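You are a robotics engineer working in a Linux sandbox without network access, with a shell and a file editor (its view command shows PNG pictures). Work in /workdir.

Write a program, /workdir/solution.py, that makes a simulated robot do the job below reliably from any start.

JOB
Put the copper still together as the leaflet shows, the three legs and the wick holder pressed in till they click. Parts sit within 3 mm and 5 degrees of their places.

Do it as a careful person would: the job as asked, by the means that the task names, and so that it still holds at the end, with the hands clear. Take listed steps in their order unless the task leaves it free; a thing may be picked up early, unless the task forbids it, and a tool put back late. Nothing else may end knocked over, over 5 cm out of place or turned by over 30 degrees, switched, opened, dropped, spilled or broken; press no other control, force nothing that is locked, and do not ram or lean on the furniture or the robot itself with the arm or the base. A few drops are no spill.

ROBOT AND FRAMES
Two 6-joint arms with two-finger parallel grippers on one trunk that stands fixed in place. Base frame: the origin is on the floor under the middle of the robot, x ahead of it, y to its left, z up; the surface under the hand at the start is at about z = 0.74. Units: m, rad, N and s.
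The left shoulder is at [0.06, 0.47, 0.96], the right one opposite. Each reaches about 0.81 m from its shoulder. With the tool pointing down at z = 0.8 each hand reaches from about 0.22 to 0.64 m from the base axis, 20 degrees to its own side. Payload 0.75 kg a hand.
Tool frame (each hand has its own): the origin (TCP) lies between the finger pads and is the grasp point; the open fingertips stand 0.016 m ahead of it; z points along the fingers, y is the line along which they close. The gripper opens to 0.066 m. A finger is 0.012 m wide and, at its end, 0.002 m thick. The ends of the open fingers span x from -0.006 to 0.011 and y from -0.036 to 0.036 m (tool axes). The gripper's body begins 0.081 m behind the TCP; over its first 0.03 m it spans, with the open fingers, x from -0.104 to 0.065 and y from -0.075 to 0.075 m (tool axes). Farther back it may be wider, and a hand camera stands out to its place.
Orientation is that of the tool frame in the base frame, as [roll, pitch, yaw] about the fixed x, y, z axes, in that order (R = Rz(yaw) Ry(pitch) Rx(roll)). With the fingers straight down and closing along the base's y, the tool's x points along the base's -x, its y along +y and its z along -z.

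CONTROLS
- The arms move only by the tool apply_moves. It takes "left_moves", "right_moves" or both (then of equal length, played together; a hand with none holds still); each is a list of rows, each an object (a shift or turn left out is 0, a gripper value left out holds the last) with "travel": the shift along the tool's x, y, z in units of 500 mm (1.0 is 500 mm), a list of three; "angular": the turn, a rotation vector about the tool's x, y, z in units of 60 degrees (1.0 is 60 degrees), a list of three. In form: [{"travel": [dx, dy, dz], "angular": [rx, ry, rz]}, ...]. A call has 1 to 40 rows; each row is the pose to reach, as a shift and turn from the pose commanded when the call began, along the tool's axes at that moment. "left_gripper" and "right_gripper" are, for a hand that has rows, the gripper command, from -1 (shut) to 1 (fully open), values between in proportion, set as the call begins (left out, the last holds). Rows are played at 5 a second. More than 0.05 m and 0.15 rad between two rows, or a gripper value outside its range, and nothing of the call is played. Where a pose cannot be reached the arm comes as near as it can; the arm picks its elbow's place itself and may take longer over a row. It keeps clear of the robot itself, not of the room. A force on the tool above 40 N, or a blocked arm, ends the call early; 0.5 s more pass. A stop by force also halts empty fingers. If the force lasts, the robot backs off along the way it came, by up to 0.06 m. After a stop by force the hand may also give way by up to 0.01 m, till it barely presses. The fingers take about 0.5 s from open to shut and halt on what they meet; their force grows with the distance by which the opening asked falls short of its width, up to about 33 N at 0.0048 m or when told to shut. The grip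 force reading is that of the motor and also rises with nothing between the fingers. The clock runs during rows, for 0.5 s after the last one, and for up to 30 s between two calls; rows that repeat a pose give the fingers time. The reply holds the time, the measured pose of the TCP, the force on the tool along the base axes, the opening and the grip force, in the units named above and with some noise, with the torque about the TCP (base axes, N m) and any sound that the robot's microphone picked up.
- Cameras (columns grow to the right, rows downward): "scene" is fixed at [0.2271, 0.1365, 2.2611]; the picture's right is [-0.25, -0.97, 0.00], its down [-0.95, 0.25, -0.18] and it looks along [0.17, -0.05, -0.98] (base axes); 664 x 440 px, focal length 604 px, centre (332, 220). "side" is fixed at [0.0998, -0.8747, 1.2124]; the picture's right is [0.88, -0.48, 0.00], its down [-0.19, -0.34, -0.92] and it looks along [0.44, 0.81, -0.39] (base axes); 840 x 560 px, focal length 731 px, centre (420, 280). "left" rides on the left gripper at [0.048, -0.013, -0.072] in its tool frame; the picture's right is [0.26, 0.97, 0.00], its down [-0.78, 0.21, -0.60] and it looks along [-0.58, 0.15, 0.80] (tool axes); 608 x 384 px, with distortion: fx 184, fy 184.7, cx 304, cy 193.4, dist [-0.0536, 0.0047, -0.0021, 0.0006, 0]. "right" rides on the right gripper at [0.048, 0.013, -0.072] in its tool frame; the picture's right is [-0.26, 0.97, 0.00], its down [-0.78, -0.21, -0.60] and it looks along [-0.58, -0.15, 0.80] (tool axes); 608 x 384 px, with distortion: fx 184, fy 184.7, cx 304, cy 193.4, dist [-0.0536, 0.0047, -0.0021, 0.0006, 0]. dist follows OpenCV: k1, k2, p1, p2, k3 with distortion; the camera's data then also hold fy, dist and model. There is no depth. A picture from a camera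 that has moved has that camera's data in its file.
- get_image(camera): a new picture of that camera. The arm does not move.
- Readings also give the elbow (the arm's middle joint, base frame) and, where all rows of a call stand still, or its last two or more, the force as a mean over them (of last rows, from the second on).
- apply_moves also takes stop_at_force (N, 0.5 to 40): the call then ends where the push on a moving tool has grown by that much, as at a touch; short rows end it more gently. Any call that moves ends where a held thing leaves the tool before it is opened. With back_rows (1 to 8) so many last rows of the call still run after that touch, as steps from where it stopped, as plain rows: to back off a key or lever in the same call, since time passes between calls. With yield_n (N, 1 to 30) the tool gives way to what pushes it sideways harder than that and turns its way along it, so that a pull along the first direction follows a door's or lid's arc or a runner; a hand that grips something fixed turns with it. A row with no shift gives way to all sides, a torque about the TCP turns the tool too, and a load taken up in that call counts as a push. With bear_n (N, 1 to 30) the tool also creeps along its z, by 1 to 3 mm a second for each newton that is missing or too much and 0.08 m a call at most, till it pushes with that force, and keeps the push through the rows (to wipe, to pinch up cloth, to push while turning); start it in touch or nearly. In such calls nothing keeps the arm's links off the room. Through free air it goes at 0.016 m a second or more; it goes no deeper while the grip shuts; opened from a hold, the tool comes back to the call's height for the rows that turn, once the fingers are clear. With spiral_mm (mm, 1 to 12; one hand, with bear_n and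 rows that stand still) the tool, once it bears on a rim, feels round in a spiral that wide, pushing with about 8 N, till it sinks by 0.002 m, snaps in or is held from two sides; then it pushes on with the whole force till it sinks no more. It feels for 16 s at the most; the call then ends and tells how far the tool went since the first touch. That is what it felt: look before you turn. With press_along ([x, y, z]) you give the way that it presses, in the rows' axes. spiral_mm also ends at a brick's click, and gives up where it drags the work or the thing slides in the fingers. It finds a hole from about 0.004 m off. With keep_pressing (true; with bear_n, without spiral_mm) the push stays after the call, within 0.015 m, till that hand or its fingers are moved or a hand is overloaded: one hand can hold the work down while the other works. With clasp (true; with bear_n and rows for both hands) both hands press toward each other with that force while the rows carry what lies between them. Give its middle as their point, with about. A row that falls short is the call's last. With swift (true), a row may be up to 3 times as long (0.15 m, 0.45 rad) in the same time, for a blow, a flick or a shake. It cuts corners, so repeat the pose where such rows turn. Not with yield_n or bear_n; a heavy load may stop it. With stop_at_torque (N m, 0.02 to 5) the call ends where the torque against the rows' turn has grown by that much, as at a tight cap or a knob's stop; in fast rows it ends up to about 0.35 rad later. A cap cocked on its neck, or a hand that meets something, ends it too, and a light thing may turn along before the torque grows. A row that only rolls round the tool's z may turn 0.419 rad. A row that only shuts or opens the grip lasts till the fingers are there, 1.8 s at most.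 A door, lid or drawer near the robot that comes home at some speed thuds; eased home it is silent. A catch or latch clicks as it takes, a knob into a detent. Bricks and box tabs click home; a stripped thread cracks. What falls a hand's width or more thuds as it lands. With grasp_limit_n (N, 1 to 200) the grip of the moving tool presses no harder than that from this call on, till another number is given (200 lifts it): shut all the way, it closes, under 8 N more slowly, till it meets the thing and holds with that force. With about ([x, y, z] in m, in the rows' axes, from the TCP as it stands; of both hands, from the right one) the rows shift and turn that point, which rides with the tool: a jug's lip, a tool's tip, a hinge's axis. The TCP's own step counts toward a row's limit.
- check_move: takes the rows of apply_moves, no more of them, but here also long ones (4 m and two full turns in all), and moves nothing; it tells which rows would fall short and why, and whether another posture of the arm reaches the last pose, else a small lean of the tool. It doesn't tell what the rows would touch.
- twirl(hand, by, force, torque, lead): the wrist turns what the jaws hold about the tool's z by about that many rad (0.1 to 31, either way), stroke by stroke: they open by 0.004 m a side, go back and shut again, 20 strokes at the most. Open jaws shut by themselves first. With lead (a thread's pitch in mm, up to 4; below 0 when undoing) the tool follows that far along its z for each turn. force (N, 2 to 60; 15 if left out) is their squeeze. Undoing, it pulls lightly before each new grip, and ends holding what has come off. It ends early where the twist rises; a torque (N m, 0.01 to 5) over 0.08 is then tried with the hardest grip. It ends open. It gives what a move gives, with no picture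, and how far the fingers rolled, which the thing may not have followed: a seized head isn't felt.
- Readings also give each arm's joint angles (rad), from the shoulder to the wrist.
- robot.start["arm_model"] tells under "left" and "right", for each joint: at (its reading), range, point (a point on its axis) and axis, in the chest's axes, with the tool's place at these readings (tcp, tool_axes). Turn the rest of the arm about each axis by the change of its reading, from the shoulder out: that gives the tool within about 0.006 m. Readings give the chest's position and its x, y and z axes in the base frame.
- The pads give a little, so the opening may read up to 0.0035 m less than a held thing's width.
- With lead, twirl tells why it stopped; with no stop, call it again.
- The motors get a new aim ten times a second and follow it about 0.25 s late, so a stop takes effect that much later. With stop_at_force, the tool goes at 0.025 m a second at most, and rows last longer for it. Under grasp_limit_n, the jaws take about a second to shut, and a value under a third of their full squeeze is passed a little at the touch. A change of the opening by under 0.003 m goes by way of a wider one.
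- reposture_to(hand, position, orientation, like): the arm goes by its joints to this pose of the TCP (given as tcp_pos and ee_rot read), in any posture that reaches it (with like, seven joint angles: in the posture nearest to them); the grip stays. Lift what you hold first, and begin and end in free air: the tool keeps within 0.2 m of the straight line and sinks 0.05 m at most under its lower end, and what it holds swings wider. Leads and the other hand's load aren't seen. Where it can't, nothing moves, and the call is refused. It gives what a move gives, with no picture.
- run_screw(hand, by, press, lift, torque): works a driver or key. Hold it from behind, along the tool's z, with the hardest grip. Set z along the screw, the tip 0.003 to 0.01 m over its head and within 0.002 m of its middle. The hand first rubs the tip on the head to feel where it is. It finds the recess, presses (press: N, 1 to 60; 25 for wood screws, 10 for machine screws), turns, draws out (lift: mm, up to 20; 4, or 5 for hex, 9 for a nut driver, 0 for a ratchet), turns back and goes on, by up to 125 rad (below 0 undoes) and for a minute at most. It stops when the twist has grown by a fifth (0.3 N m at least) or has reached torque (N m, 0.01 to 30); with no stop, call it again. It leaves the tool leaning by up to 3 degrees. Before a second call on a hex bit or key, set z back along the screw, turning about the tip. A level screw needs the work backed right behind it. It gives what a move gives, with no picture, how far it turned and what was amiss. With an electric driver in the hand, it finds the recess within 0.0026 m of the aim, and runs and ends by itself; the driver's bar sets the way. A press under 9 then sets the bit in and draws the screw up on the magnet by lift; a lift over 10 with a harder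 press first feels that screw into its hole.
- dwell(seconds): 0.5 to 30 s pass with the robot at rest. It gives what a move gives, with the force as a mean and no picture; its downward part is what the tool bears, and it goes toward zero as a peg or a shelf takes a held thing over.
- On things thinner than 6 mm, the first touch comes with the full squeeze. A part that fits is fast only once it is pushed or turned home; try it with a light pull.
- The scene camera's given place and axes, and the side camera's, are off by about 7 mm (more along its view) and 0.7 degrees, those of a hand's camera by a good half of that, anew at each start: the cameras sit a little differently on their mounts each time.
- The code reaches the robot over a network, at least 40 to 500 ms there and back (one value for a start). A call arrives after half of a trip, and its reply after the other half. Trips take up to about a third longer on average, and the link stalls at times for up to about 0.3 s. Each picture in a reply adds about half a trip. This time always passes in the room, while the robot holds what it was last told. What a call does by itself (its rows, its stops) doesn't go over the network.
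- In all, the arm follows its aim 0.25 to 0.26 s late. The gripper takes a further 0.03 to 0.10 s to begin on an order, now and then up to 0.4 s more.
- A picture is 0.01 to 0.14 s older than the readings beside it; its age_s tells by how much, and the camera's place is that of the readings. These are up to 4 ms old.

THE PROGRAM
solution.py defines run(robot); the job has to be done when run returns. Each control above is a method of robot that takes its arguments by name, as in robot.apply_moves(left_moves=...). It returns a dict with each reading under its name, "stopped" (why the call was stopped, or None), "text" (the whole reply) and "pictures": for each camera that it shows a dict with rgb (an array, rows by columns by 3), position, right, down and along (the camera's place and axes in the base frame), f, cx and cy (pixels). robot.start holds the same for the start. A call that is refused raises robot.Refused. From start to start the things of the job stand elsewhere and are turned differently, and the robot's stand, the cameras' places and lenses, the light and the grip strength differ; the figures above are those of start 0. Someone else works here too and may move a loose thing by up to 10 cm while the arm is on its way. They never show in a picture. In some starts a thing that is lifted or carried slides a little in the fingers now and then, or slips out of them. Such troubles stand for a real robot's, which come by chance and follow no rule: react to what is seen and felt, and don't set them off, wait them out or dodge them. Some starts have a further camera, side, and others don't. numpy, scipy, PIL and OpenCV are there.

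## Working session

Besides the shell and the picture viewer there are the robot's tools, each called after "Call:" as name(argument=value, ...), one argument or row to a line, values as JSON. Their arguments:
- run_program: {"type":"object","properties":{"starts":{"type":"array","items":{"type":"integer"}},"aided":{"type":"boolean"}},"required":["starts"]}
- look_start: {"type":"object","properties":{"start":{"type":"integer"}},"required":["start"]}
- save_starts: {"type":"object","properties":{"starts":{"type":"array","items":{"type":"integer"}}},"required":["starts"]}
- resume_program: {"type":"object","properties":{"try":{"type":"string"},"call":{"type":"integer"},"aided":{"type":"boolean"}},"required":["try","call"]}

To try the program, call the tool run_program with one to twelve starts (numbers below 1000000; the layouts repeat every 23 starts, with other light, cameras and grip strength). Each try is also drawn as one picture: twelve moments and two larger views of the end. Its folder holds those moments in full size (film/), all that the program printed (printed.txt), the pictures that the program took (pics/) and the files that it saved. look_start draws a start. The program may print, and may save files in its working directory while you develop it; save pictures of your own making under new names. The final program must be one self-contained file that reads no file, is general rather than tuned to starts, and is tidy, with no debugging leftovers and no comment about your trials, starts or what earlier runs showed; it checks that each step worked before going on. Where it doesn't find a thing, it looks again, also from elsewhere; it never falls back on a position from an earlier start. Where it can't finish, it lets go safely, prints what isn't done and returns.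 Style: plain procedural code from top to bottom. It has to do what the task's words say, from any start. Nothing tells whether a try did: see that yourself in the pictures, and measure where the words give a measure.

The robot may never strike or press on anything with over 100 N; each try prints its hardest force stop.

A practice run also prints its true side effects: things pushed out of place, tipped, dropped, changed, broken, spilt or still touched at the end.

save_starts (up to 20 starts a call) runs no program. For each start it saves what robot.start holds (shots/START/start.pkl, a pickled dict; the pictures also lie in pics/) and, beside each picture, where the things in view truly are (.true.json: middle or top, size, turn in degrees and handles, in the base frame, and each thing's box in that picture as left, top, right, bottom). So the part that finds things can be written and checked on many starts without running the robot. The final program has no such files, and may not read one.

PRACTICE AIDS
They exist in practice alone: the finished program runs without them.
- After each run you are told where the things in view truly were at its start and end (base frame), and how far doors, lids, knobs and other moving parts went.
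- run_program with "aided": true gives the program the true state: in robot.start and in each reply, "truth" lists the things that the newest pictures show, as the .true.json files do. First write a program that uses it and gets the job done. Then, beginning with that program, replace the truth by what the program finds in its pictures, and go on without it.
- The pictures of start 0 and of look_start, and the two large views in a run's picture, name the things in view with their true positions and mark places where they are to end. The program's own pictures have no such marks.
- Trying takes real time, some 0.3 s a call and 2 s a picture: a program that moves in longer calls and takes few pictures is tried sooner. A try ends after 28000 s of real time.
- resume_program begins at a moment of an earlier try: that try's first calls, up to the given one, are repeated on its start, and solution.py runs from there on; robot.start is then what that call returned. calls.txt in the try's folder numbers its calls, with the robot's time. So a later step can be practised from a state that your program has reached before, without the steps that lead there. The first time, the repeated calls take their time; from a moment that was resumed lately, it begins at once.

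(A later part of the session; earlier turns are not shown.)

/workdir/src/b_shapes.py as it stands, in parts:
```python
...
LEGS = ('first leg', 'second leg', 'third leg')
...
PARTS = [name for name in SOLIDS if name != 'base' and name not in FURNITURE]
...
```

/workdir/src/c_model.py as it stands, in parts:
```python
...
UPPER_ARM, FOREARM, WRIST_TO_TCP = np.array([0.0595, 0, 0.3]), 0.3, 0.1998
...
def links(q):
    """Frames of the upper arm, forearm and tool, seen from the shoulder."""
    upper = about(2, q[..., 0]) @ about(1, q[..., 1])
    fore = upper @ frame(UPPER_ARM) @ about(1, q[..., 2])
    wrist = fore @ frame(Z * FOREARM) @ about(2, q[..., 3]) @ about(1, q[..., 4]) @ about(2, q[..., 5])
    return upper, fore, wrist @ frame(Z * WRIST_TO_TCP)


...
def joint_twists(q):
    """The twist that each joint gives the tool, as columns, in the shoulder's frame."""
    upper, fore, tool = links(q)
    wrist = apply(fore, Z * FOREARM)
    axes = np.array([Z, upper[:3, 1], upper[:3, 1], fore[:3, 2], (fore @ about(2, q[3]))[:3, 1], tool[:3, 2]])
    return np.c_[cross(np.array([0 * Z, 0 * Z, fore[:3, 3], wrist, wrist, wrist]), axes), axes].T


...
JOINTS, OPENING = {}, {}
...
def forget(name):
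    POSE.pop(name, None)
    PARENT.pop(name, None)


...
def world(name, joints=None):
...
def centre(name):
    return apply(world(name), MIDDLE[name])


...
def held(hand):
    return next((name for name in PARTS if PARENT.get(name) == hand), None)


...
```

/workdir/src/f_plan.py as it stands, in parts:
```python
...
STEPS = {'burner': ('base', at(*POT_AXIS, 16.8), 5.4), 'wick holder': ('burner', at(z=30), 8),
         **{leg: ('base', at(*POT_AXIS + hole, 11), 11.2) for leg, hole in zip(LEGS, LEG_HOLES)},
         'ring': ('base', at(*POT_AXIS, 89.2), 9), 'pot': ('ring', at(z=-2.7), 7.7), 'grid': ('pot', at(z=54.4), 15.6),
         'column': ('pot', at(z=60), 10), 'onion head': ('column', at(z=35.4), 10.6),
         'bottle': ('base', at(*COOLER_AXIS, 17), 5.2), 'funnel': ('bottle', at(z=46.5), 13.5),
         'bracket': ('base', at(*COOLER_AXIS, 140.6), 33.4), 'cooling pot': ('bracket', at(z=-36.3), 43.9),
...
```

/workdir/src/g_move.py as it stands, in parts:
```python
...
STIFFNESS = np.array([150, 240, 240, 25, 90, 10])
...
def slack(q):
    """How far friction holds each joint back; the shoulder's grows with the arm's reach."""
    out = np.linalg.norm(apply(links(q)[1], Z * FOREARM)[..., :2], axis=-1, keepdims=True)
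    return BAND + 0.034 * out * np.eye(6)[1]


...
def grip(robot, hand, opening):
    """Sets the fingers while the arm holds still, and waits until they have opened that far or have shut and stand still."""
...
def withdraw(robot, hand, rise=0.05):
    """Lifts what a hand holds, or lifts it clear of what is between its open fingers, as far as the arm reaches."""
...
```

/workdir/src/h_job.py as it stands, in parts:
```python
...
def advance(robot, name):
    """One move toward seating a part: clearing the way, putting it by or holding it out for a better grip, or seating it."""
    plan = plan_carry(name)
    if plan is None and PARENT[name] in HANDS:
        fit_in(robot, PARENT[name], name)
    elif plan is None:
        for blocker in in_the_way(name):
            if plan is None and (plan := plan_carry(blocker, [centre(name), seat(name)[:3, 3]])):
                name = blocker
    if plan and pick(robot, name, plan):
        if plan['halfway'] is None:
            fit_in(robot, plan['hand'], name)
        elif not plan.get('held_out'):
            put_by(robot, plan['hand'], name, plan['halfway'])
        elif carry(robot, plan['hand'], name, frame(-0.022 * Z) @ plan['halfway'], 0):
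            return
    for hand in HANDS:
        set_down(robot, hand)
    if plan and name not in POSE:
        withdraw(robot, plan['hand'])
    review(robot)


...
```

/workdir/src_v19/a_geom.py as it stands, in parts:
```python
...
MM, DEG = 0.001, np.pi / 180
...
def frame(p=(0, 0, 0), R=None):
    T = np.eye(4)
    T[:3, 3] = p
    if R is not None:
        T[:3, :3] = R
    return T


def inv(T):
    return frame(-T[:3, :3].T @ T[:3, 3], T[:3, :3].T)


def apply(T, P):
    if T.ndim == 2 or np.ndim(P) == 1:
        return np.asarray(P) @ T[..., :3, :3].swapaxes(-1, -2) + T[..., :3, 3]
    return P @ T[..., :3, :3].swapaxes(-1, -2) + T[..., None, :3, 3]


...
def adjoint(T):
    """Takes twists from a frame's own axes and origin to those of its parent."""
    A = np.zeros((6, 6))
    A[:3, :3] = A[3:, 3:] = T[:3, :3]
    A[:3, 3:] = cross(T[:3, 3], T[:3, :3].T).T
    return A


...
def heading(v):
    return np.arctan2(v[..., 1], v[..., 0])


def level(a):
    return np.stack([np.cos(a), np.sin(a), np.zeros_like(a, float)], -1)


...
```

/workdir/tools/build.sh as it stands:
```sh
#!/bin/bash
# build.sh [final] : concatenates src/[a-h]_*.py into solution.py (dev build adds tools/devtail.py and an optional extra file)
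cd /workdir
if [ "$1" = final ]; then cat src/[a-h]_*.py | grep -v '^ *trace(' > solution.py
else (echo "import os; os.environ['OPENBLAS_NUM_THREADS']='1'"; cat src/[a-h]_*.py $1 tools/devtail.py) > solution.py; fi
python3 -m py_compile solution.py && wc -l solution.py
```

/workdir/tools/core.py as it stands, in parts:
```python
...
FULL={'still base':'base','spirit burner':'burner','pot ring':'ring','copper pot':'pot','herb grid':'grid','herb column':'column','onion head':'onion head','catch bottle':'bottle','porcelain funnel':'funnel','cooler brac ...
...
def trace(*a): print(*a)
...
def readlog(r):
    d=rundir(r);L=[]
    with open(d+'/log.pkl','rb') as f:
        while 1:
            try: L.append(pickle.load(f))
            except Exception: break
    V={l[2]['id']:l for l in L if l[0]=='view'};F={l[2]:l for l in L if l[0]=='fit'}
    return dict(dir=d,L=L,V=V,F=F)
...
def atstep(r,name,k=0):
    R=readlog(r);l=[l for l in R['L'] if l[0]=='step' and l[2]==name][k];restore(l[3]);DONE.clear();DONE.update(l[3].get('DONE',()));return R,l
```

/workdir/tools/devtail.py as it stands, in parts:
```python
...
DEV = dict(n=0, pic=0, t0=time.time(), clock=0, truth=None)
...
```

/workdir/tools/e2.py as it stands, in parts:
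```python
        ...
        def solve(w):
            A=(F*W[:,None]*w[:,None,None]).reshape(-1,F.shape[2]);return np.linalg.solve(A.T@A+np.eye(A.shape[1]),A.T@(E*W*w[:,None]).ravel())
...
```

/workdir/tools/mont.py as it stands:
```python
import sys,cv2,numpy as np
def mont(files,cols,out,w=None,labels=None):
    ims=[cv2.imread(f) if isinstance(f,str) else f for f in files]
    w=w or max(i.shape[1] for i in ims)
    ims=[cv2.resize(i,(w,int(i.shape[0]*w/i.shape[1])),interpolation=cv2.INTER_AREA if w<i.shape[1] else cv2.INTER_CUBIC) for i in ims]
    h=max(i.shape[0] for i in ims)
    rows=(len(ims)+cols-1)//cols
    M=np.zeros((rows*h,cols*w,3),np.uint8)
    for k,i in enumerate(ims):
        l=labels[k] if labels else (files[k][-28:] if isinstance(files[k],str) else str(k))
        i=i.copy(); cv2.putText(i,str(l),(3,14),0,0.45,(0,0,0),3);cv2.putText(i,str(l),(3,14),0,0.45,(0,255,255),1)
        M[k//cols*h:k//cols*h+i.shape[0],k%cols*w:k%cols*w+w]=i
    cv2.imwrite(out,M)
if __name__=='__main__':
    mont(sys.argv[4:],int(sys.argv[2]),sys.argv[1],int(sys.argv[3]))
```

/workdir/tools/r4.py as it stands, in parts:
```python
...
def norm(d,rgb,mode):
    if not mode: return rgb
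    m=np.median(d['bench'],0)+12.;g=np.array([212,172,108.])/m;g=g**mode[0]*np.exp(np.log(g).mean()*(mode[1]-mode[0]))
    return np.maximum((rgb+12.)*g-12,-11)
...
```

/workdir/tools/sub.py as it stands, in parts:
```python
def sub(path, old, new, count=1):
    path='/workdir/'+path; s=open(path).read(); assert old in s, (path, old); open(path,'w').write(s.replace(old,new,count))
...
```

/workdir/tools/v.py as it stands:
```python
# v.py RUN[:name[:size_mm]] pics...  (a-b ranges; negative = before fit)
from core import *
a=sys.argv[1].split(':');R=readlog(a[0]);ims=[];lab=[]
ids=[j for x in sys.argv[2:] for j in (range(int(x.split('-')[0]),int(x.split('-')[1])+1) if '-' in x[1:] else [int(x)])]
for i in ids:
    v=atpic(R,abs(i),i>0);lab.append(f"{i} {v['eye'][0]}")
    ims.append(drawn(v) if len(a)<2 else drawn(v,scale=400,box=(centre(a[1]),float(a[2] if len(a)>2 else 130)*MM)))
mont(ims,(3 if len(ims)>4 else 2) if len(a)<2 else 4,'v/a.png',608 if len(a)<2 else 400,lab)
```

View /workdir/v/a.png

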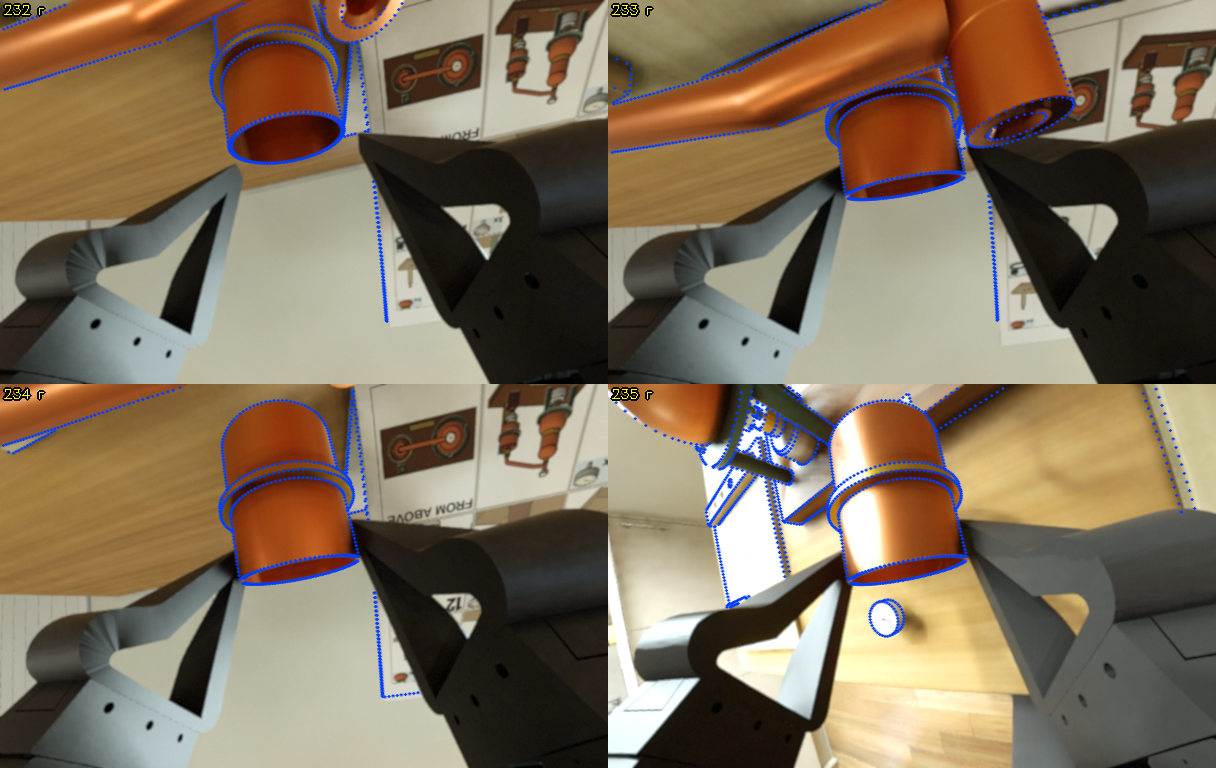

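View /workdir/runs/021_start87/film.png

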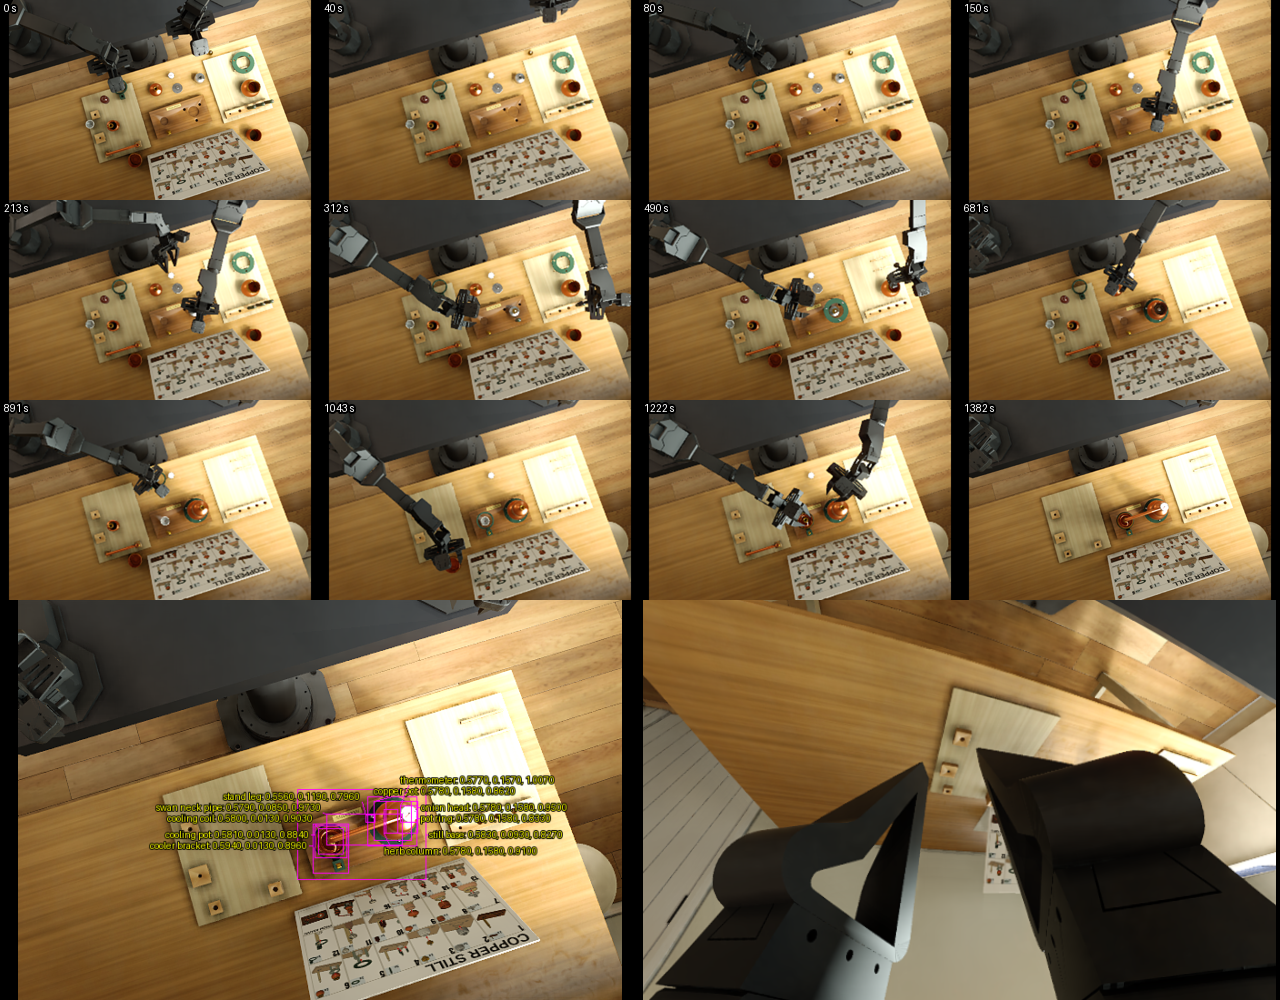

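```bash
cd /workdir; cat > tools/x2.py <<'EOF'
from core import *
rows=[]
for d in sorted(glob.glob('/workdir/runs/02[01]_*')+glob.glob('/workdir/runs/019_*')):
    R=readlog(os.path.basename(d));calls={l[1]:l for l in R['L'] if l[0]=='call'}
    for l in R['L']:
        if l[0]=='follow' and l[1] in calls and np.isfinite(l[5]).all():
            q=np.vstack([l[3],l[5]]);v=np.diff(q,axis=0)*5;m=(q[1:]+q[:-1])/2
            g=calls[l[1]][4];st=g['stopped'] or ''
            if 'left the tool' in st: continue
            best=(0,)
            for k in range(len(v)):
                if m[k,2]>1.2 or abs(v[k,1])<0.05: continue
                J=adjoint(frame(-links(m[k])[2][:3,3]))@joint_twists(m[k])
                tau=slack(m[k])*STIFFNESS*np.tanh(v[k]/0.02)+STIFFNESS*v[k]*0.05
                F=np.linalg.solve(J.T,tau)[:3]
                if np.linalg.norm(F)>best[0]: best=(np.linalg.norm(F),k,m[k].round(2),v[k].round(2))
            if best[0]: rows.append((best,os.path.basename(d),l[1],st[:70],g[l[2]+'_opening'],len(v)))
rows.sort(key=lambda r:-r[0][0])
for i,r in enumerate(rows):
    if i<40 or r[3]: print(i,round(r[0][0]),*r[0][1:],*r[1:])
print(len(rows))
EOF
cd tools; OPENBLAS_NUM_THREADS=1 python3 x2.py | cut -c1-230
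```

```text
0 610 3 [-0.5   1.11  0.5  -0.06  1.52  0.06] [ 0.    0.72 -1.43 -0.01  0.96  0.01] 019_start66 152  0.0147 4
1 402 2 [-0.59  0.97  0.61  0.02  1.56 -0.17] [ 0.1  -0.63  1.3  -0.01 -0.66  0.19] 020_start75 119  0.0392 15
2 321 0 [ 0.86  0.79  0.47  0.11  1.32 -0.74] [-0.13 -0.49  0.56 -0.04  0.03  0.26] 020_start72 636  0.0276 17
3 321 3 [-0.61  0.68  0.56 -0.06  1.54 -0.06] [ 0.   -0.67  0.78  0.   -0.2   0.  ] 021_start91 290  0.0296 38
4 321 0 [-0.5   1.17  0.35 -0.07  1.62  0.08] [ 0.   -0.18  0.17  0.01 -0.01  0.06] 019_start66 167  0.0316 43
5 315 8 [-0.25  0.27  0.68 -0.71  1.65 -0.09] [-0.09 -0.76  1.2  -0.18 -0.43  0.38] 020_start69 402  0.0661 31
6 314 3 [ 0.46  0.91  0.49 -0.09  1.32  0.36] [-0.   -0.55  0.54 -0.01 -0.05  0.03] 019_start65 407  0.0181 38
7 294 0 [-0.64  1.04  0.54  0.13  1.45 -0.65] [-0.   -0.28  0.67 -0.05 -0.5  -0.02] 019_start62 348  0.0207 1
8 294 0 [ 0.84  0.9   0.5  -0.06  1.09 -0.57] [-0.    0.25 -0.57  0.04  0.41 -0.03] 021_start88 606  0.0108 1
9 277 0 [-0.69  0.53  0.74 -0.04  1.56 -0.11] [ 0.    0.36 -1.21 -0.    0.86  0.04] 020_start72 660  0.0453 34
10 275 0 [-0.85  1.04  0.47  0.3   1.44 -0.9 ] [ 0.09 -0.42  0.41 -0.08 -0.01  0.23] 019_start53 339  0.0375 18
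11 271 1 [ 0.82  0.75  0.48 -0.05  1.15 -0.55] [-0.09 -0.45  0.46  0.01  0.07  0.16] 021_start88 632  0.0278 19
12 253 1 [-0.02  0.83  0.47 -0.05  1.17 -0.01] [ 0.15 -0.39  0.38  0.01  0.06  0.  ] 021_start89 101  0.0 21
13 249 0 [-0.53  0.77  0.67 -0.05  1.66  0.04] [ 0.    0.18 -0.92  0.    0.73  0.01] 019_start66 303  0.0301 25
14 249 1 [-0.63  0.9   0.6   0.12  1.44 -0.61] [ 0.06 -0.38  0.64 -0.05 -0.47  0.33] 019_start62 364  0.0659 9
15 245 8 [-0.21  0.58  0.75  0.69  1.83  1.51] [ 0.   -0.83  0.91 -0.51 -0.29  0.01] 020_start69 401  0.0341 49
16 244 0 [ 1.08  0.46  0.87 -0.    1.82  1.07] [ 0.    0.31 -1.37 -0.    1.06 -0.  ] 021_start86 2  0.066 3
17 244 24 [-0.52  0.81  0.57 -0.07  1.75  0.04] [-0.   -0.15  0.65  0.   -0.5   0.  ] 019_start66 313  0.0128 26
18 231 3 [-0.64  0.76  0.62  0.15  1.47 -0.58] [ 0.   -0.57  0.6  -0.03 -0.01  0.12] 021_start85 248  0.0004 33
19 230 0 [-0.6   1.03  0.62  0.02  1.47 -0.19] [-0.01 -0.32  0.63  0.04 -0.5  -0.03] 020_start75 89  0.0631 3
20 230 6 [ 0.68  0.83  0.56  0.58  1.02 -0.96] [ 0.   -0.52  0.49 -0.09  0.06  0.16] 020_start77 514  0.054 30
21 227 28 [-0.65  0.77  0.57 -0.01  1.37  0.08] [ 0.    0.44 -0.48  0.    0.13 -0.01] 021_start85 365  0.057 32
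22 227 3 [ 0.34  0.88  0.61  0.36  1.05 -0.55] [ 0.   -0.56  0.54 -0.11 -0.08  0.18] 019_start48 375  0.0169 41
23 223 28 [ 0.01  0.62  0.6  -0.21  1.89  1.53] [ 0.18  0.47 -0.56 -0.04  0.14  0.3 ] 021_start100 67  0.0397 40
24 222 0 [ 0.26  0.98  0.75  1.02  1.46 -0.86] [ 0.03 -0.51  0.88  0.14 -0.54 -0.18] 019_start60 371  0.0659 4
25 222 18 [-0.61  0.34  0.78 -0.35  1.32  0.42] [ 0.    0.68 -0.92 -0.06  0.31 -0.2 ] 021_start91 535  0.0347 26
26 221 0 [ 0.51  0.74  0.69  0.93  1.39 -0.51] [ 0.    0.18 -0.89 -0.09  0.41  0.6 ] 020_start72 665  0.0276 26
27 218 3 [ 0.69  0.49  0.73  0.02  1.22 -0.04] [ 0.07 -0.65  0.78 -0.03 -0.2   0.04] 019_start62 1138  0.0171 28
28 217 28 [-0.4   0.96  0.54  0.39  1.18  2.34] [ 0.07  0.39 -0.38  0.04  0.04  0.29] 019_start59 183  0.0148 34
29 216 10 [-0.6   0.81  0.77  0.02  1.42 -0.01] [-0.08  0.43 -0.9   0.    0.42 -0.05] 020_start75 130  0.0222 15
30 215 3 [-0.87  0.65  0.9  -0.03  1.38 -0.68] [ 0.07 -0.49  1.14  0.06 -0.77  0.52] 020_start77 253  0.0657 12
31 215 0 [-0.66  0.78  0.69  0.    1.23  0.07] [-0.    0.13 -0.8   0.    0.67 -0.01] 021_start85 353  0.0662 32
32 212 0 [-0.42  0.99  0.51 -0.88  1.58  1.53] [-0.02 -0.16  0.39  0.03 -0.18  0.17] 021_start100 479  0.0302 2
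33 209 27 [ 0.97  0.76  0.62 -0.01  1.04 -0.04] [-0.   -0.13  0.61 -0.   -0.48  0.  ] 020_start70 507  0.0184 29
34 209 1 [-0.69  1.1   0.66  0.02  1.08  0.04] [-0.    0.26 -0.62  0.02  0.58 -0.01] 019_start59 129  0.0468 2
35 207 12 [-0.65  0.7   0.68  0.13  1.33 -0.62] [-0.16  0.24 -0.74 -0.    0.39 -0.1 ] 019_start59 330  0.0207 20
36 207 5 [ 0.41  0.64  0.72  0.76  1.39 -0.24] [ 0.   -0.63  0.68 -0.02 -0.17 -0.17] 019_start65 165  0.066 37
37 207 0 [ 0.84  0.87  0.56 -0.07  1.04 -0.57] [ 0.01  0.19 -0.45  0.02  0.35 -0.02] 021_start88 596  0.0108 1
38 206 13 [-0.82  0.72  0.68  0.28  1.31 -0.91] [-0.18  0.24 -0.71 -0.02  0.39 -0.11] 019_start53 312  0.0208 21
39 205 42 [ 0.89  0.76  0.62  0.02  0.94 -0.03] [-0.   -0.13  0.59  0.01 -0.46 -0.02] 019_start60 613  0.0183 44
144 148 5 [ 0.55  0.59  0.86 -0.53  0.76  0.91] [ 0.   -0.6   0.6   0.36 -0.02 -0.01] 021_start87 558 stopped in row 5 (right hand): the force on the tool passed its limit  0.0576 37
215 131 6 [ 0.56  0.67  0.87 -0.56  0.74  0.91] [ 0.02 -0.55  0.52  0.27  0.11 -0.02] 021_start87 548 stopped in row 6 (right hand): the force on the tool passed its limit  0.0576 38
990 71 4 [ 0.56  0.72  0.76 -0.58  0.76  0.94] [ 0.04 -0.2   0.07  0.16  0.    0.19] 021_start87 557 stopped in row 5 (right hand): the force on the tool passed its limit  0.0576 30
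1127 63 2 [ 0.56  0.82  0.76 -0.6   0.76  0.92] [ 0.12 -0.19  0.03 -0.06  0.06  0.14] 021_start87 556 stopped in row 5 (right hand): the force on the tool passed its limit  0.0576 23
1174 61 7 [ 0.56  0.61  0.78 -0.57  0.74  0.95] [ 0.05 -0.1   0.1   0.29  0.05  0.3 ] 021_start87 553 stopped in row 6 (right hand): the arm was blocked; the commanded pose 0.0576 37
1268 57 8 [ 0.56  0.67  0.77 -0.58  0.71  0.93] [ 0.04 -0.14  0.05  0.28  0.13  0.23] 021_start87 546 stopped in row 6 (right hand): the force on the tool passed its limit  0.0576 34
1281 57 8 [ 0.57  0.69  0.76 -0.62  0.72  0.93] [ 0.13 -0.17  0.03 -0.04  0.15  0.16] 021_start87 545 stopped in row 6 (right hand): the arm was blocked; the commanded pose 0.0576 26
1301 56 4 [ 0.55  0.78  0.77 -0.62  0.72  0.91] [ 0.04 -0.25  0.01 -0.    0.03 -0.12] 021_start87 550 stopped in row 6 (right hand): the arm was blocked; the commanded pose 0.0576 38
1378 54 7 [ 0.56  0.62  0.76 -0.6   0.74  0.86] [ 0.08 -0.11  0.04  0.04  0.06 -0.52] 021_start87 552 stopped in row 5 (right hand): the arm was blocked; the commanded pose 0.0576 48
1391 54 0 [ 0.55  0.92  0.74 -0.59  0.76  0.9 ] [ 0.   -0.25  0.    0.    0.    0.  ] 021_start87 555 stopped in row 5 (right hand): the force on the tool passed its limit  0.0576 44
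1415 53 0 [ 0.55  0.92  0.74 -0.6   0.76  0.9 ] [ 0.   -0.24  0.    0.    0.    0.  ] 021_start87 554 stopped in row 6 (right hand): the arm was blocked; the commanded pose 0.0576 33
1428 53 7 [ 0.56  0.63  0.76 -0.61  0.74  0.87] [ 0.1  -0.12  0.03  0.03  0.08 -0.45] 021_start87 551 stopped in row 4 (right hand): the force on the tool passed its limit  0.0576 42
1436 53 11 [ 0.7   0.74  0.75 -0.38  0.75  0.58] [ 0.12  0.12 -0.01  0.18  0.03 -0.26] 021_start87 544 stopped in row 5 (right hand): the force on the tool passed its limit  0.0576 18
1451 52 2 [ 0.56  0.8   0.76 -0.59  0.77  0.89] [ 0.09 -0.17  0.01 -0.03  0.04 -0.26] 021_start87 559 stopped in row 5 (right hand): the force on the tool passed its limit  0.0576 34
1461 51 21 [ 1.25  0.77  0.76 -0.92  1.37 -0.18] [ 0.02  0.23 -0.   -0.01  0.02 -0.04] 021_start87 549 stopped in row 6 (right hand): the arm was blocked; the commanded pose 0.0576 31
1495 50 3 [ 0.55  0.88  0.77 -0.61  0.7   0.91] [ 0.   -0.24  0.    0.    0.    0.  ] 021_start87 547 stopped in row 6 (right hand): the force on the tool passed its limit  0.0576 33
2018
```

```bash
cd /workdir; ls runs/021_start87/film runs/021_start87 | head -40 | tr '\n' ' '; cat > tools/x1.py <<'EOF'
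from core import *
R=readlog('021_start87')
for l in R['L']:
    if l[0]=='call' and l[1] in (544,545):
        print(l[4]['text']); print(np.array([r['travel']+r['angular'] for r in l[3]['right_moves']])[:8]*([500]*3+[60]*3))
EOF
cd tools; python3 x1.py; sed -n '540,548p' ../runs/021_start87/calls.txt | cut -c1-200
```

```text
runs/021_start87: calls.txt film film.png log.pkl pics printed.txt solution.py trace.txt v001.png v002.png v003.png v004.png v005.png v006.png v007.png v008.png v009.png v010.png v011.png v012.png v013.png v014.png v015.png v016.png v017.png v018.png v019.png v020.png v021.png v022.png v023.png v024.png v025.png v026.png v027.png v028.png v029.png v030.png v031.png clock: 1001.2
left_tcp_pos: [0.2655, 0.3555, 1.0912]
left_ee_rot: [-3.136, 0.305, 2.644]
left_wrist_force: [-1.1, 1.6, -1.4]
left_wrist_torque: [-0.12, -0.08, -0.05]
left_opening: 0.0349
left_grip_force: 0.0
left_joint angles: [0.506, -0.606, 0.0, 2.039, 0.003, 1.405, 0.007]
left_elbow: [-0.0459, 0.5275, 1.24]
right_tcp_pos: [0.6994, -0.1624, 0.8613]
right_ee_rot: [3.099, 0.82, 3.103]
right_wrist_force: [6.2, 4.5, -0.7]
right_wrist_torque: [0.0, 0.11, -0.06]
right_opening: 0.0576
right_grip_force: 30.1
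right_joint angles: [0.553, 1.026, 0.0, 0.77, -0.616, 0.7, 0.92]
right_elbow: [0.3039, -0.321, 1.0615]
right joints allow a turn about the tool's z of: [2.094, -3.84]
chest position: [0.0, -0.0, 0.9602]
chest axes: [[1.0, 0.0, 0.0], [0.0, 1.0, 0.0], [0.0, 0.0, 1.0]]
stops so far: 1, the hardest at 40 N
stopped in row 5 (right hand): the force on the tool passed its limit at 40 N (the readings are from after the stop); the commanded pose is now the measured one
[[ -14.43    2.16  -11.1    -0.69   -1.29    0.52]
 [ -29.93    3.73  -23.29   -1.29   -2.64    1.11]
 [ -45.      5.01  -35.72   -1.89   -3.97    1.69]
 [ -64.97    6.32  -53.16   -2.69   -5.78    2.47]
 [ -87.68    8.49  -75.48   -3.71   -7.82    3.32]
 [-110.24    8.72  -97.93   -4.68  -10.02    4.29]
 [-120.44   22.71 -121.16   -6.8   -10.77    3.18]
 [-121.23   44.08 -142.53   -9.5   -10.55    0.8 ]]
clock: 1008.7
left_tcp_pos: [0.2655, 0.3554, 1.0915]
left_ee_rot: [-3.137, 0.306, 2.642]
left_wrist_force: [-0.5, 0.4, -0.9]
left_wrist_torque: [-0.05, -0.04, -0.01]
left_opening: 0.0349
left_grip_force: 0.0
left_joint angles: [0.506, -0.606, 0.0, 2.039, 0.002, 1.405, 0.007]
left_elbow: [-0.0487, 0.5285, 1.2428]
right_tcp_pos: [0.6993, -0.1627, 0.8656]
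right_ee_rot: [3.096, 0.822, 3.103]
right_wrist_force: [2.4, 2.1, -2.3]
right_wrist_torque: [0.05, 0.1, -0.08]
right_opening: 0.0576
right_grip_force: 29.7
right_joint angles: [0.553, 1.018, 0.0, 0.775, -0.614, 0.698, 0.916]
right_elbow: [0.3049, -0.3217, 1.0664]
right joints allow a turn about the tool's z of: [2.094, -3.84]
chest position: [0.0, -0.0, 0.9602]
chest axes: [[1.0, 0.0, 0.0], [0.0, 1.0, 0.0], [0.0, 0.0, 1.0]]
stops so far: 2, the hardest at 40 N
stopped in row 6 (right hand): the arm was blocked; the commanded pose is now the measured one
[[ -25.45    1.46  -18.56   -0.91   -2.24    1.03]
 [ -41.77    2.99  -31.8    -1.55   -3.68    1.65]
 [ -57.68    4.18  -45.36   -2.19   -5.1     2.27]
 [ -74.99    5.13  -60.94   -2.9    -6.69    2.96]
 [ -97.76    5.78  -82.82   -3.86   -8.84    3.9 ]
 [-121.02    5.65 -106.96   -4.88  -11.12    4.89]
 [-143.11    4.71 -131.8    -5.89  -13.39    5.88]
 [-161.38    3.34 -156.15   -6.66  -15.31    6.76]]
540 990.0 s apply_moves
541 992.6 s apply_moves
542 992.9 s get_image
543 997.6 s apply_moves
544 1001.2 s apply_moves
545 1008.7 s apply_moves
546 1015.8 s apply_moves
547 1022.6 s apply_moves
548 1029.3 s apply_moves
```

```bash
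cd /workdir; cat > tools/x2.py <<'EOF'
from core import *
rows=[]
for d in sorted(glob.glob('/workdir/runs/02[01]_*')+glob.glob('/workdir/runs/01[789]_*')):
    R=readlog(os.path.basename(d));calls={l[1]:l for l in R['L'] if l[0]=='call'};P={}
    for l in R['L']:
        if l[0]=='view': P=l[3]['PARENT']
        if l[0]=='follow' and l[1] in calls and np.isfinite(l[5]).all():
            q=np.vstack([l[3],l[5]]);v=np.diff(q,axis=0)*5;m=(q[1:]+q[:-1])/2
            g=calls[l[1]][4];st=g['stopped'] or ''
            if 'left the tool' in st: continue
            u,f,t=links(m);o=lambda p:np.sum(p*level(m[:,0]),1)
            M=(1.0*o(f[:,:3,3])+1.0*o(apply(f,Z*FOREARM))+1.2*o(apply(t,-0.1*Z)))/3.2
            up=v[:,1]<-0.08
            if up.any():
                k=np.flatnonzero(up)[M[up].argmax()]
                rows.append((M[k].round(3),o(t[:,:3,3])[k].round(2),k,m[k,1:3].round(2),v[k,1:3].round(2),round(-v[up,1].sum()/5,2),os.path.basename(d),l[1],st[:50],[n for n in P if P[n]==l[2] and n in PARTS],(l[6]-l[5][-1])[1].round(3)))
rows.sort(key=lambda r:-r[0])
for i,r in enumerate(rows):
    if i<50 or r[8]: print(i,*r)
print(len(rows))
EOF
cd tools; OPENBLAS_NUM_THREADS=1 python3 x2.py | cut -c1-200
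```

```text
0 0.523 0.72 0 [1.08 0.47] [-0.17  0.01] 2.68 018_start14 311  [] 0.572
1 0.521 0.73 0 [1.2  0.76] [-0.08  0.04] 0.03 018_start16 67  [] -0.007
2 0.521 0.76 0 [0.97 0.57] [-0.22  0.  ] 0.6 020_start75 424  [] -0.017
3 0.521 0.74 3 [1.03 0.69] [-0.16 -0.25] 0.12 021_start85 71  ['burner'] 0.003
4 0.52 0.73 0 [1.19 0.78] [-0.08  0.04] 0.02 019_start62 113  [] 0.009
5 0.519 0.7 0 [1.09 0.51] [-0.15  0.  ] 1.7 020_start77 514  [] -0.024
6 0.519 0.73 0 [1.18 0.79] [-0.08  0.04] 0.02 021_start85 69  [] 0.015
7 0.518 0.73 0 [1.09 0.81] [-0.08 -0.03] 0.14 018_start16 69  ['burner'] 0.002
8 0.518 0.74 0 [1.04 0.81] [-0.22  0.  ] 0.83 018_start2 345  ['onion head'] -0.018
9 0.518 0.74 0 [1.05 0.81] [-0.15  0.  ] 0.83 019_start48 339  ['onion head'] -0.011
10 0.518 0.69 0 [1.1  0.57] [-0.24  0.  ] 1.73 019_start56 310  [] -0.006
11 0.518 0.73 0 [1.08 0.81] [-0.08 -0.03] 0.14 019_start62 116  ['burner'] 0.001
12 0.517 0.76 0 [0.94 0.59] [-0.09  0.3 ] 0.02 021_start87 675  ['pipe'] 0.003
13 0.516 0.73 0 [0.97 0.61] [-0.09  0.29] 0.02 019_start48 469  ['bracket'] 0.003
14 0.514 0.69 0 [1.07 0.65] [-0.22  0.  ] 0.47 018_start1 538  ['bracket'] -0.0
15 0.514 0.72 0 [1.03 0.75] [-0.11  0.01] 0.45 019_start60 115  [] -0.006
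16 0.514 0.69 0 [1.03 0.61] [-0.15  0.  ] 1.65 021_start100 461  [] -0.025
17 0.513 0.69 0 [1.03 0.44] [-0.3  0. ] 0.06 018_start2 497  ['bracket'] 0.045
18 0.513 0.69 0 [1.12 0.77] [-0.12  0.14] 0.02 020_start77 446  ['bottle'] 0.011
19 0.513 0.74 0 [0.93 0.68] [-0.13  0.02] 0.07 021_start87 533  [] 0.002
20 0.513 0.71 0 [1.03 0.76] [-0.14  0.  ] 0.32 021_start87 544 stopped in row 5 (right hand): the force on the to ['cooling pot'] 0.204
21 0.513 0.75 0 [0.91 0.74] [-0.11  0.13] 0.12 021_start87 689  ['pipe'] -0.006
22 0.512 0.72 0 [0.97 0.42] [-0.24  0.01] 1.6 018_start14 416  [] -0.028
23 0.512 0.72 0 [0.95 0.55] [-0.24  0.  ] 0.35 019_start60 360  [] -0.0
24 0.512 0.7 0 [1.05 0.79] [-0.17  0.  ] 0.72 019_start60 531  ['bracket'] -0.002
25 0.512 0.69 0 [1.06 0.72] [-0.29  0.23] 1.68 019_start66 55  ['burner'] -0.001
26 0.512 0.69 0 [1.11 0.78] [-0.09  0.19] 0.02 020_start77 449  ['bottle'] 0.0
27 0.512 0.7 0 [1.03 0.75] [-0.08  0.01] 0.54 021_start86 398  [] 0.002
28 0.512 0.71 0 [1.02 0.76] [-0.15  0.  ] 0.36 021_start87 545 stopped in row 6 (right hand): the arm was blocked ['cooling pot'] 0.051
29 0.512 0.69 1 [1.06 0.71] [-0.09 -0.06] 0.04 021_start89 48  [] -0.002
30 0.512 0.68 0 [1.04 0.59] [-0.24  0.  ] 1.66 021_start89 76  [] -0.011
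31 0.511 0.69 0 [1.01 0.66] [-0.18  0.02] 2.61 018_start1 701  [] -0.074
32 0.511 0.69 2 [1.  0.5] [-0.24 -0.1 ] 1.62 018_start2 381  ['bottle'] -0.003
33 0.511 0.67 0 [1.07 0.68] [-0.11 -0.13] 0.05 019_start59 196  ['wick holder'] 0.003
34 0.511 0.72 2 [0.95 0.69] [-0.09 -0.31] 0.04 019_start60 156  [] -0.006
35 0.511 0.71 0 [1.03 0.81] [-0.28  0.21] 1.66 020_start75 333  ['grid'] -0.009
36 0.511 0.71 0 [1.01 0.77] [-0.15  0.  ] 0.36 021_start87 546 stopped in row 6 (right hand): the force on the to ['cooling pot'] 0.318
37 0.511 0.71 0 [1.   0.77] [-0.15  0.  ] 0.23 021_start87 547 stopped in row 6 (right hand): the force on the to ['cooling pot'] 0.147
38 0.511 0.71 0 [0.99 0.76] [-0.15  0.  ] 1.57 021_start87 548 stopped in row 6 (right hand): the force on the to ['cooling pot'] -0.045
39 0.51 0.68 0 [1.03 0.63] [-0.09  0.  ] 1.14 018_start12 485  [] -0.013
40 0.51 0.72 0 [1.12 0.9 ] [-0.08  0.03] 0.02 018_start14 85  ['burner'] 0.001
41 0.51 0.69 1 [1.   0.42] [-0.11  0.  ] 1.61 018_start2 499 stopped in row 6 (right hand): the force on the to ['bracket'] 1.617
42 0.51 0.73 0 [0.93 0.53] [-0.11  0.33] 0.02 018_start5 668  ['pipe'] 0.005
43 0.509 0.65 0 [1.07 0.56] [-0.17  0.09] 0.27 019_start59 147  [] -0.0
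44 0.509 0.66 0 [1.12 0.69] [-0.25  0.  ] 0.57 019_start60 216  [] -0.001
45 0.509 0.72 0 [0.95 0.79] [-0.09  0.  ] 1.56 019_start60 290  [] -0.029
46 0.509 0.67 0 [1.05 0.72] [-0.2   0.27] 0.47 019_start66 126  [] -0.004
47 0.509 0.68 0 [1.01 0.68] [-0.13  0.25] 0.04 020_start70 171  [] -0.001
48 0.509 0.71 0 [0.98 0.77] [-0.15  0.  ] 0.23 021_start87 549 stopped in row 6 (right hand): the arm was blocked ['cooling pot'] -0.17
49 0.509 0.71 0 [0.97 0.77] [-0.18  0.  ] 0.23 021_start87 550 stopped in row 6 (right hand): the arm was blocked ['cooling pot'] -0.018
55 0.508 0.71 0 [0.95 0.76] [-0.21  0.  ] 0.36 021_start87 551 stopped in row 4 (right hand): the force on the to ['cooling pot'] 0.259
56 0.508 0.71 0 [0.95 0.76] [-0.23  0.  ] 0.36 021_start87 552 stopped in row 5 (right hand): the arm was blocked ['cooling pot'] 0.3
72 0.506 0.71 0 [0.94 0.77] [-0.24  0.  ] 0.36 021_start87 553 stopped in row 6 (right hand): the arm was blocked ['cooling pot'] 0.301
73 0.506 0.71 0 [0.92 0.74] [-0.24  0.  ] 0.22 021_start87 554 stopped in row 6 (right hand): the arm was blocked ['cooling pot'] -0.21
79 0.505 0.71 0 [0.92 0.74] [-0.25  0.  ] 0.22 021_start87 555 stopped in row 5 (right hand): the force on the to ['cooling pot'] -0.222
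86 0.504 0.71 0 [0.91 0.75] [-0.24  0.  ] 0.31 021_start87 556 stopped in row 5 (right hand): the force on the to ['cooling pot'] -0.076
87 0.504 0.71 0 [0.91 0.75] [-0.24  0.  ] 0.23 021_start87 557 stopped in row 5 (right hand): the force on the to ['cooling pot'] 0.124
105 0.502 0.7 0 [0.9  0.76] [-0.25  0.  ] 1.52 021_start87 558 stopped in row 5 (right hand): the force on the to ['cooling pot'] 0.021
106 0.502 0.7 0 [0.89 0.76] [-0.24  0.  ] 0.13 021_start87 559 stopped in row 5 (right hand): the force on the to ['cooling pot'] -0.173
2299
```

```bash
cd /workdir; python3 tools/v.py 021_start89 54 55 56 39; cat > tools/x1.py <<'EOF'
from core import *
R,l=atstep('021_start89','burner',3)
print('burner',centre('burner'),world('burner')[:3,2]); print('leaflet',world('leaflet')[:3,3],heading(world('leaflet')[:3,0])/DEG)
print('in leaflet',apply(inv(world('leaflet')),centre('burner')))
print('tray',world('left tray')[:3,3],heading(world('left tray')[:3,0])/DEG)
print([t for t in R['V'][56][4] if 'burner' in t['name']])
EOF
cd tools; python3 x1.py
```

```text
burner [0.72 0.34 0.77] [ 0.71  0.69 -0.12]
leaflet [0.68 0.12 0.74] -90.70807735023837
in leaflet [-0.23  0.03  0.03]
tray [0.48 0.43 0.74] -90.48402074437293
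[{'name': 'spirit burner', 'centre': [0.719, 0.342, 0.764], 'size': [0.048, 0.048, 0.038], 'yaw': -165.0, 'tilt': 97, 'foot_top_z': [0.737, 0.792]}]
```

View /workdir/v/a.png

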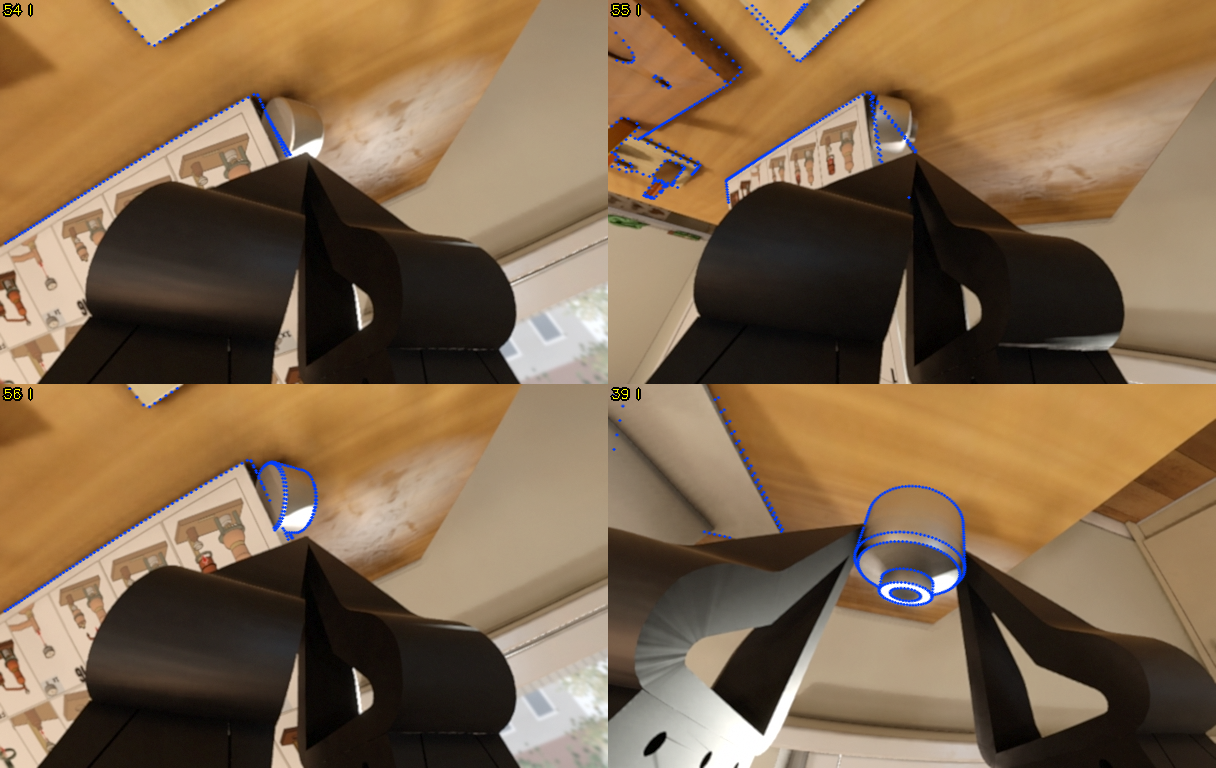

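```bash
cd /workdir; grep -H "left the tool" runs/*/trace.txt | cut -c1-110; cat > tools/x3.py <<'EOF'
from core import *
for d in sorted(glob.glob('/workdir/runs/0[12]*_*')):
    if not os.path.exists(d+'/trace.txt') or 'left the tool' not in open(d+'/trace.txt').read(): continue
    R=readlog(os.path.basename(d));step=None;out=None
    for l in R['L']:
        if l[0]=='step': step=l[2]
        if l[0]=='call' and 'left the tool' in (l[4]['stopped'] or ''):
            h='left' if 'left_moves' in l[3] else 'right';print(os.path.basename(d),l[1],step,l[4][h+'_tcp_pos']);out=step
        if l[0]=='view' and out and l[4]:
            for t in l[4]:
                if FULL.get(t['name'])==out: print('     ->',t['centre'],t.get('tilt'));out=None
EOF
cd tools; python3 x3.py
```

```text
runs/015_start21/trace.txt:[208 p97 398s] REPLY stopped in row 9 (left hand): the held thing left the tool; th
runs/015_start21/trace.txt:[322 p145 584s] REPLY stopped in row 8 (left hand): the held thing left the tool; t
runs/018_start14/trace.txt:[678 p303 1262s] REPLY ['stopped in row 9 (right hand): the held thing left the too
runs/019_start62/trace.txt:[637 p285 1283s] REPLY ['stopped in row 11 (right hand): the held thing left the to
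runs/019_start62/trace.txt:[657 p292 1349s] REPLY ['stopped in row 9 (right hand): the held thing left the too
runs/019_start65/trace.txt:[286 p124 607s] REPLY ['stopped in row 9 (left hand): the held thing left the tool;
runs/019_start65/trace.txt:[504 p215 990s] REPLY ['stopped in row 9 (right hand): the held thing left the tool
runs/019_start65/trace.txt:[524 p222 1043s] REPLY ['stopped in row 9 (right hand): the held thing left the too
runs/020_start72/trace.txt:[365 p164 692s] REPLY ['stopped in row 9 (right hand): the held thing left the tool
runs/020_start75/trace.txt:[50 p22 154s] REPLY ['stopped in row 9 (left hand): the held thing left the tool; t
runs/020_start75/trace.txt:[533 p228 957s] REPLY ['stopped in row 9 (right hand): the held thing left the tool
runs/020_start77/trace.txt:[367 p164 829s] REPLY ['stopped in row 13 (right hand): the held thing left the too
runs/020_start77/trace.txt:[685 p297 1523s] REPLY ['stopped in row 1 (left hand): the held thing left the tool
runs/020_start84/trace.txt:[313 p139 536s] REPLY ['stopped in row 10 (left hand): the held thing left the tool
runs/021_start85/trace.txt:[246 p104 442s] REPLY ['stopped in row 22 (left hand): the held thing left the tool
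runs/021_start89/trace.txt:[74 p29 233s] REPLY ['stopped in row 9 (left hand): the held thing left the tool; t
runs/021_start89/trace.txt:[99 p39 290s] REPLY ['stopped in row 8 (left hand): the held thing left the tool; t
015_start21 208 ring [0.3186, 0.3578, 0.8198]
     -> [0.314, 0.315, 0.759] 0
015_start21 322 column [0.7074, 0.3897, 1.0208]
     -> [0.736, 0.456, 0.769] 90
018_start14 678 cooling pot [0.5032, -0.4635, 0.8601]
     -> [0.494, -0.46, 0.777] 22
019_start62 637 cooling pot [0.5893, -0.2649, 0.9628]
     -> [0.591, -0.311, 0.78] 83
019_start62 657 cooling pot [0.5909, -0.288, 0.8338]
     -> [0.645, -0.325, 0.785] 22
019_start65 286 grid [0.4704, 0.2779, 0.8216]
     -> [0.469, 0.278, 0.761] 0
019_start65 504 cooling pot [0.5067, -0.2801, 0.8711]
     -> [0.51, -0.294, 0.785] 22
019_start65 524 cooling pot [0.515, -0.3086, 0.8687]
     -> [0.523, -0.296, 0.785] 22
020_start72 365 onion head [0.4513, -0.4519, 0.8346]
     -> [0.454, -0.446, 0.766] 0
020_start75 50 burner [0.4223, 0.2889, 0.8217]
     -> [0.42, 0.292, 0.767] 0
020_start75 533 cooling pot [0.3359, -0.3771, 0.8638]
     -> [0.342, -0.449, 0.772] 83
020_start77 367 onion head [0.3481, 0.1489, 1.1586]
     -> [0.505, -0.514, 0.766] 0
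020_start77 685 thermometer [0.408, 0.4511, 0.821]
     -> [0.355, 0.442, 0.756] 160
020_start84 313 grid [0.6197, 0.1554, 1.0607]
     -> [0.644, 0.137, 0.753] 0
021_start85 246 ring [0.5703, 0.1238, 0.8737]
     -> [0.468, 0.092, 0.757] 15
021_start89 74 burner [0.7389, 0.4581, 0.817]
     -> [0.738, 0.451, 0.759] 0
021_start89 99 burner [0.7409, 0.4333, 0.9909]
     -> [0.719, 0.342, 0.764] 97
```

```bash
cd /workdir; cat tools/sub.py; cat > tools/drops.py <<'EOF'


# ---- DEV: made-up drops, to exercise the recovery
_pick0, _follow0, DROP = pick, follow, dict(rng=None, kind=None, n={})
def pick(robot, name, plan):
    if DROP['rng'] is None: DROP['rng'] = np.random.default_rng(int(abs(robot.start['left_tcp_pos'][0]) * 1e4)); DROP['first'] = DROP['rng'].integers(0, 9)
    r = DROP['rng']; DROP['kind'] = None
    if list(STEPS).index(name) >= DROP['first'] and DROP['n'].get(name, 0) < 1 and name not in LEGS[1:] and r.random() < 0.5:
        DROP['kind'] = 'lift' if r.random() < 0.4 else 'way'
    return _pick0(robot, name, plan)
def follow(robot, hand, postures, *a, **k):
    name = held(hand)
    if name and not a and not k and (DROP['kind'] == 'lift' or DROP['kind'] == 'way' and len(postures) > 12):
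        j = len(postures) - 2 if DROP['kind'] == 'lift' else int(DROP['rng'].uniform(0.1, 0.6) * len(postures))
        _follow0(robot, hand, postures[:j]); trace('DROP', name, DROP['kind'], centre(name) * 1000); DROP['kind'] = None; DROP['n'][name] = 1
        forget(name)
        _follow0(robot, hand, postures[j:j + 4], **{hand + '_gripper': float(min(1, (OPENING[hand] + 0.012) / 0.033 - 1))})
        grip(robot, hand, 0)
        return dict(stopped='left the tool', text='')
    return _follow0(robot, hand, postures, *a, **k)
EOF
cd tools; cat > e1.py <<'EOF'
from sub import *
sub('h_job',"""        withdraw(robot, plan['hand'])
    review""","""        withdraw(robot, plan['hand'])
        grip(robot, plan['hand'], 0.066)
    review""")
EOF
PYTHONPATH=. python3 e1.py; cd ..; tools/build.sh tools/drops.py
```

```text
def sub(path, old, new, count=1):
    path='/workdir/'+path; s=open(path).read(); assert old in s, (path, old); open(path,'w').write(s.replace(old,new,count))
def between(path, a, b, new):
    path='/workdir/'+path; s=open(path).read(); i=s.index(a); j=s.index(b,i+1) if b else len(s); open(path,'w').write(s[:i]+new+s[j:])
2093 solution.py
Traceback (most recent call last):
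  File "/workdir/tools/e1.py", line 2, in <module>
    sub('h_job',"""        withdraw(robot, plan['hand'])
    ~~~^^^^^^^^^^^^^^^^^^^^^^^^^^^^^^^^^^^^^^^^^^^^^^^^^
        review""","""        withdraw(robot, plan['hand'])
        ^^^^^^^^^^^^^^^^^^^^^^^^^^^^^^^^^^^^^^^^^^^^^^^^^^
            grip(robot, plan['hand'], 0.066)
            ^^^^^^^^^^^^^^^^^^^^^^^^^^^^^^^^
        review""")
        ^^^^^^^^^^
  File "/workdir/tools/sub.py", line 2, in sub
    path='/workdir/'+path; s=open(path).read(); assert old in s, (path, old); open(path,'w').write(s.replace(old,new,count))
                             ~~~~^^^^^^
FileNotFoundError: [Errno 2] No such file or directory: '/workdir/h_job'
```

```bash
cd /workdir/tools; sed -i "s#'h_job'#'src/h_job.py'#" e1.py; PYTHONPATH=. python3 e1.py; cd ..; tools/build.sh tools/drops.py; cp -r src src_v20
```

```text
2094 solution.py
```

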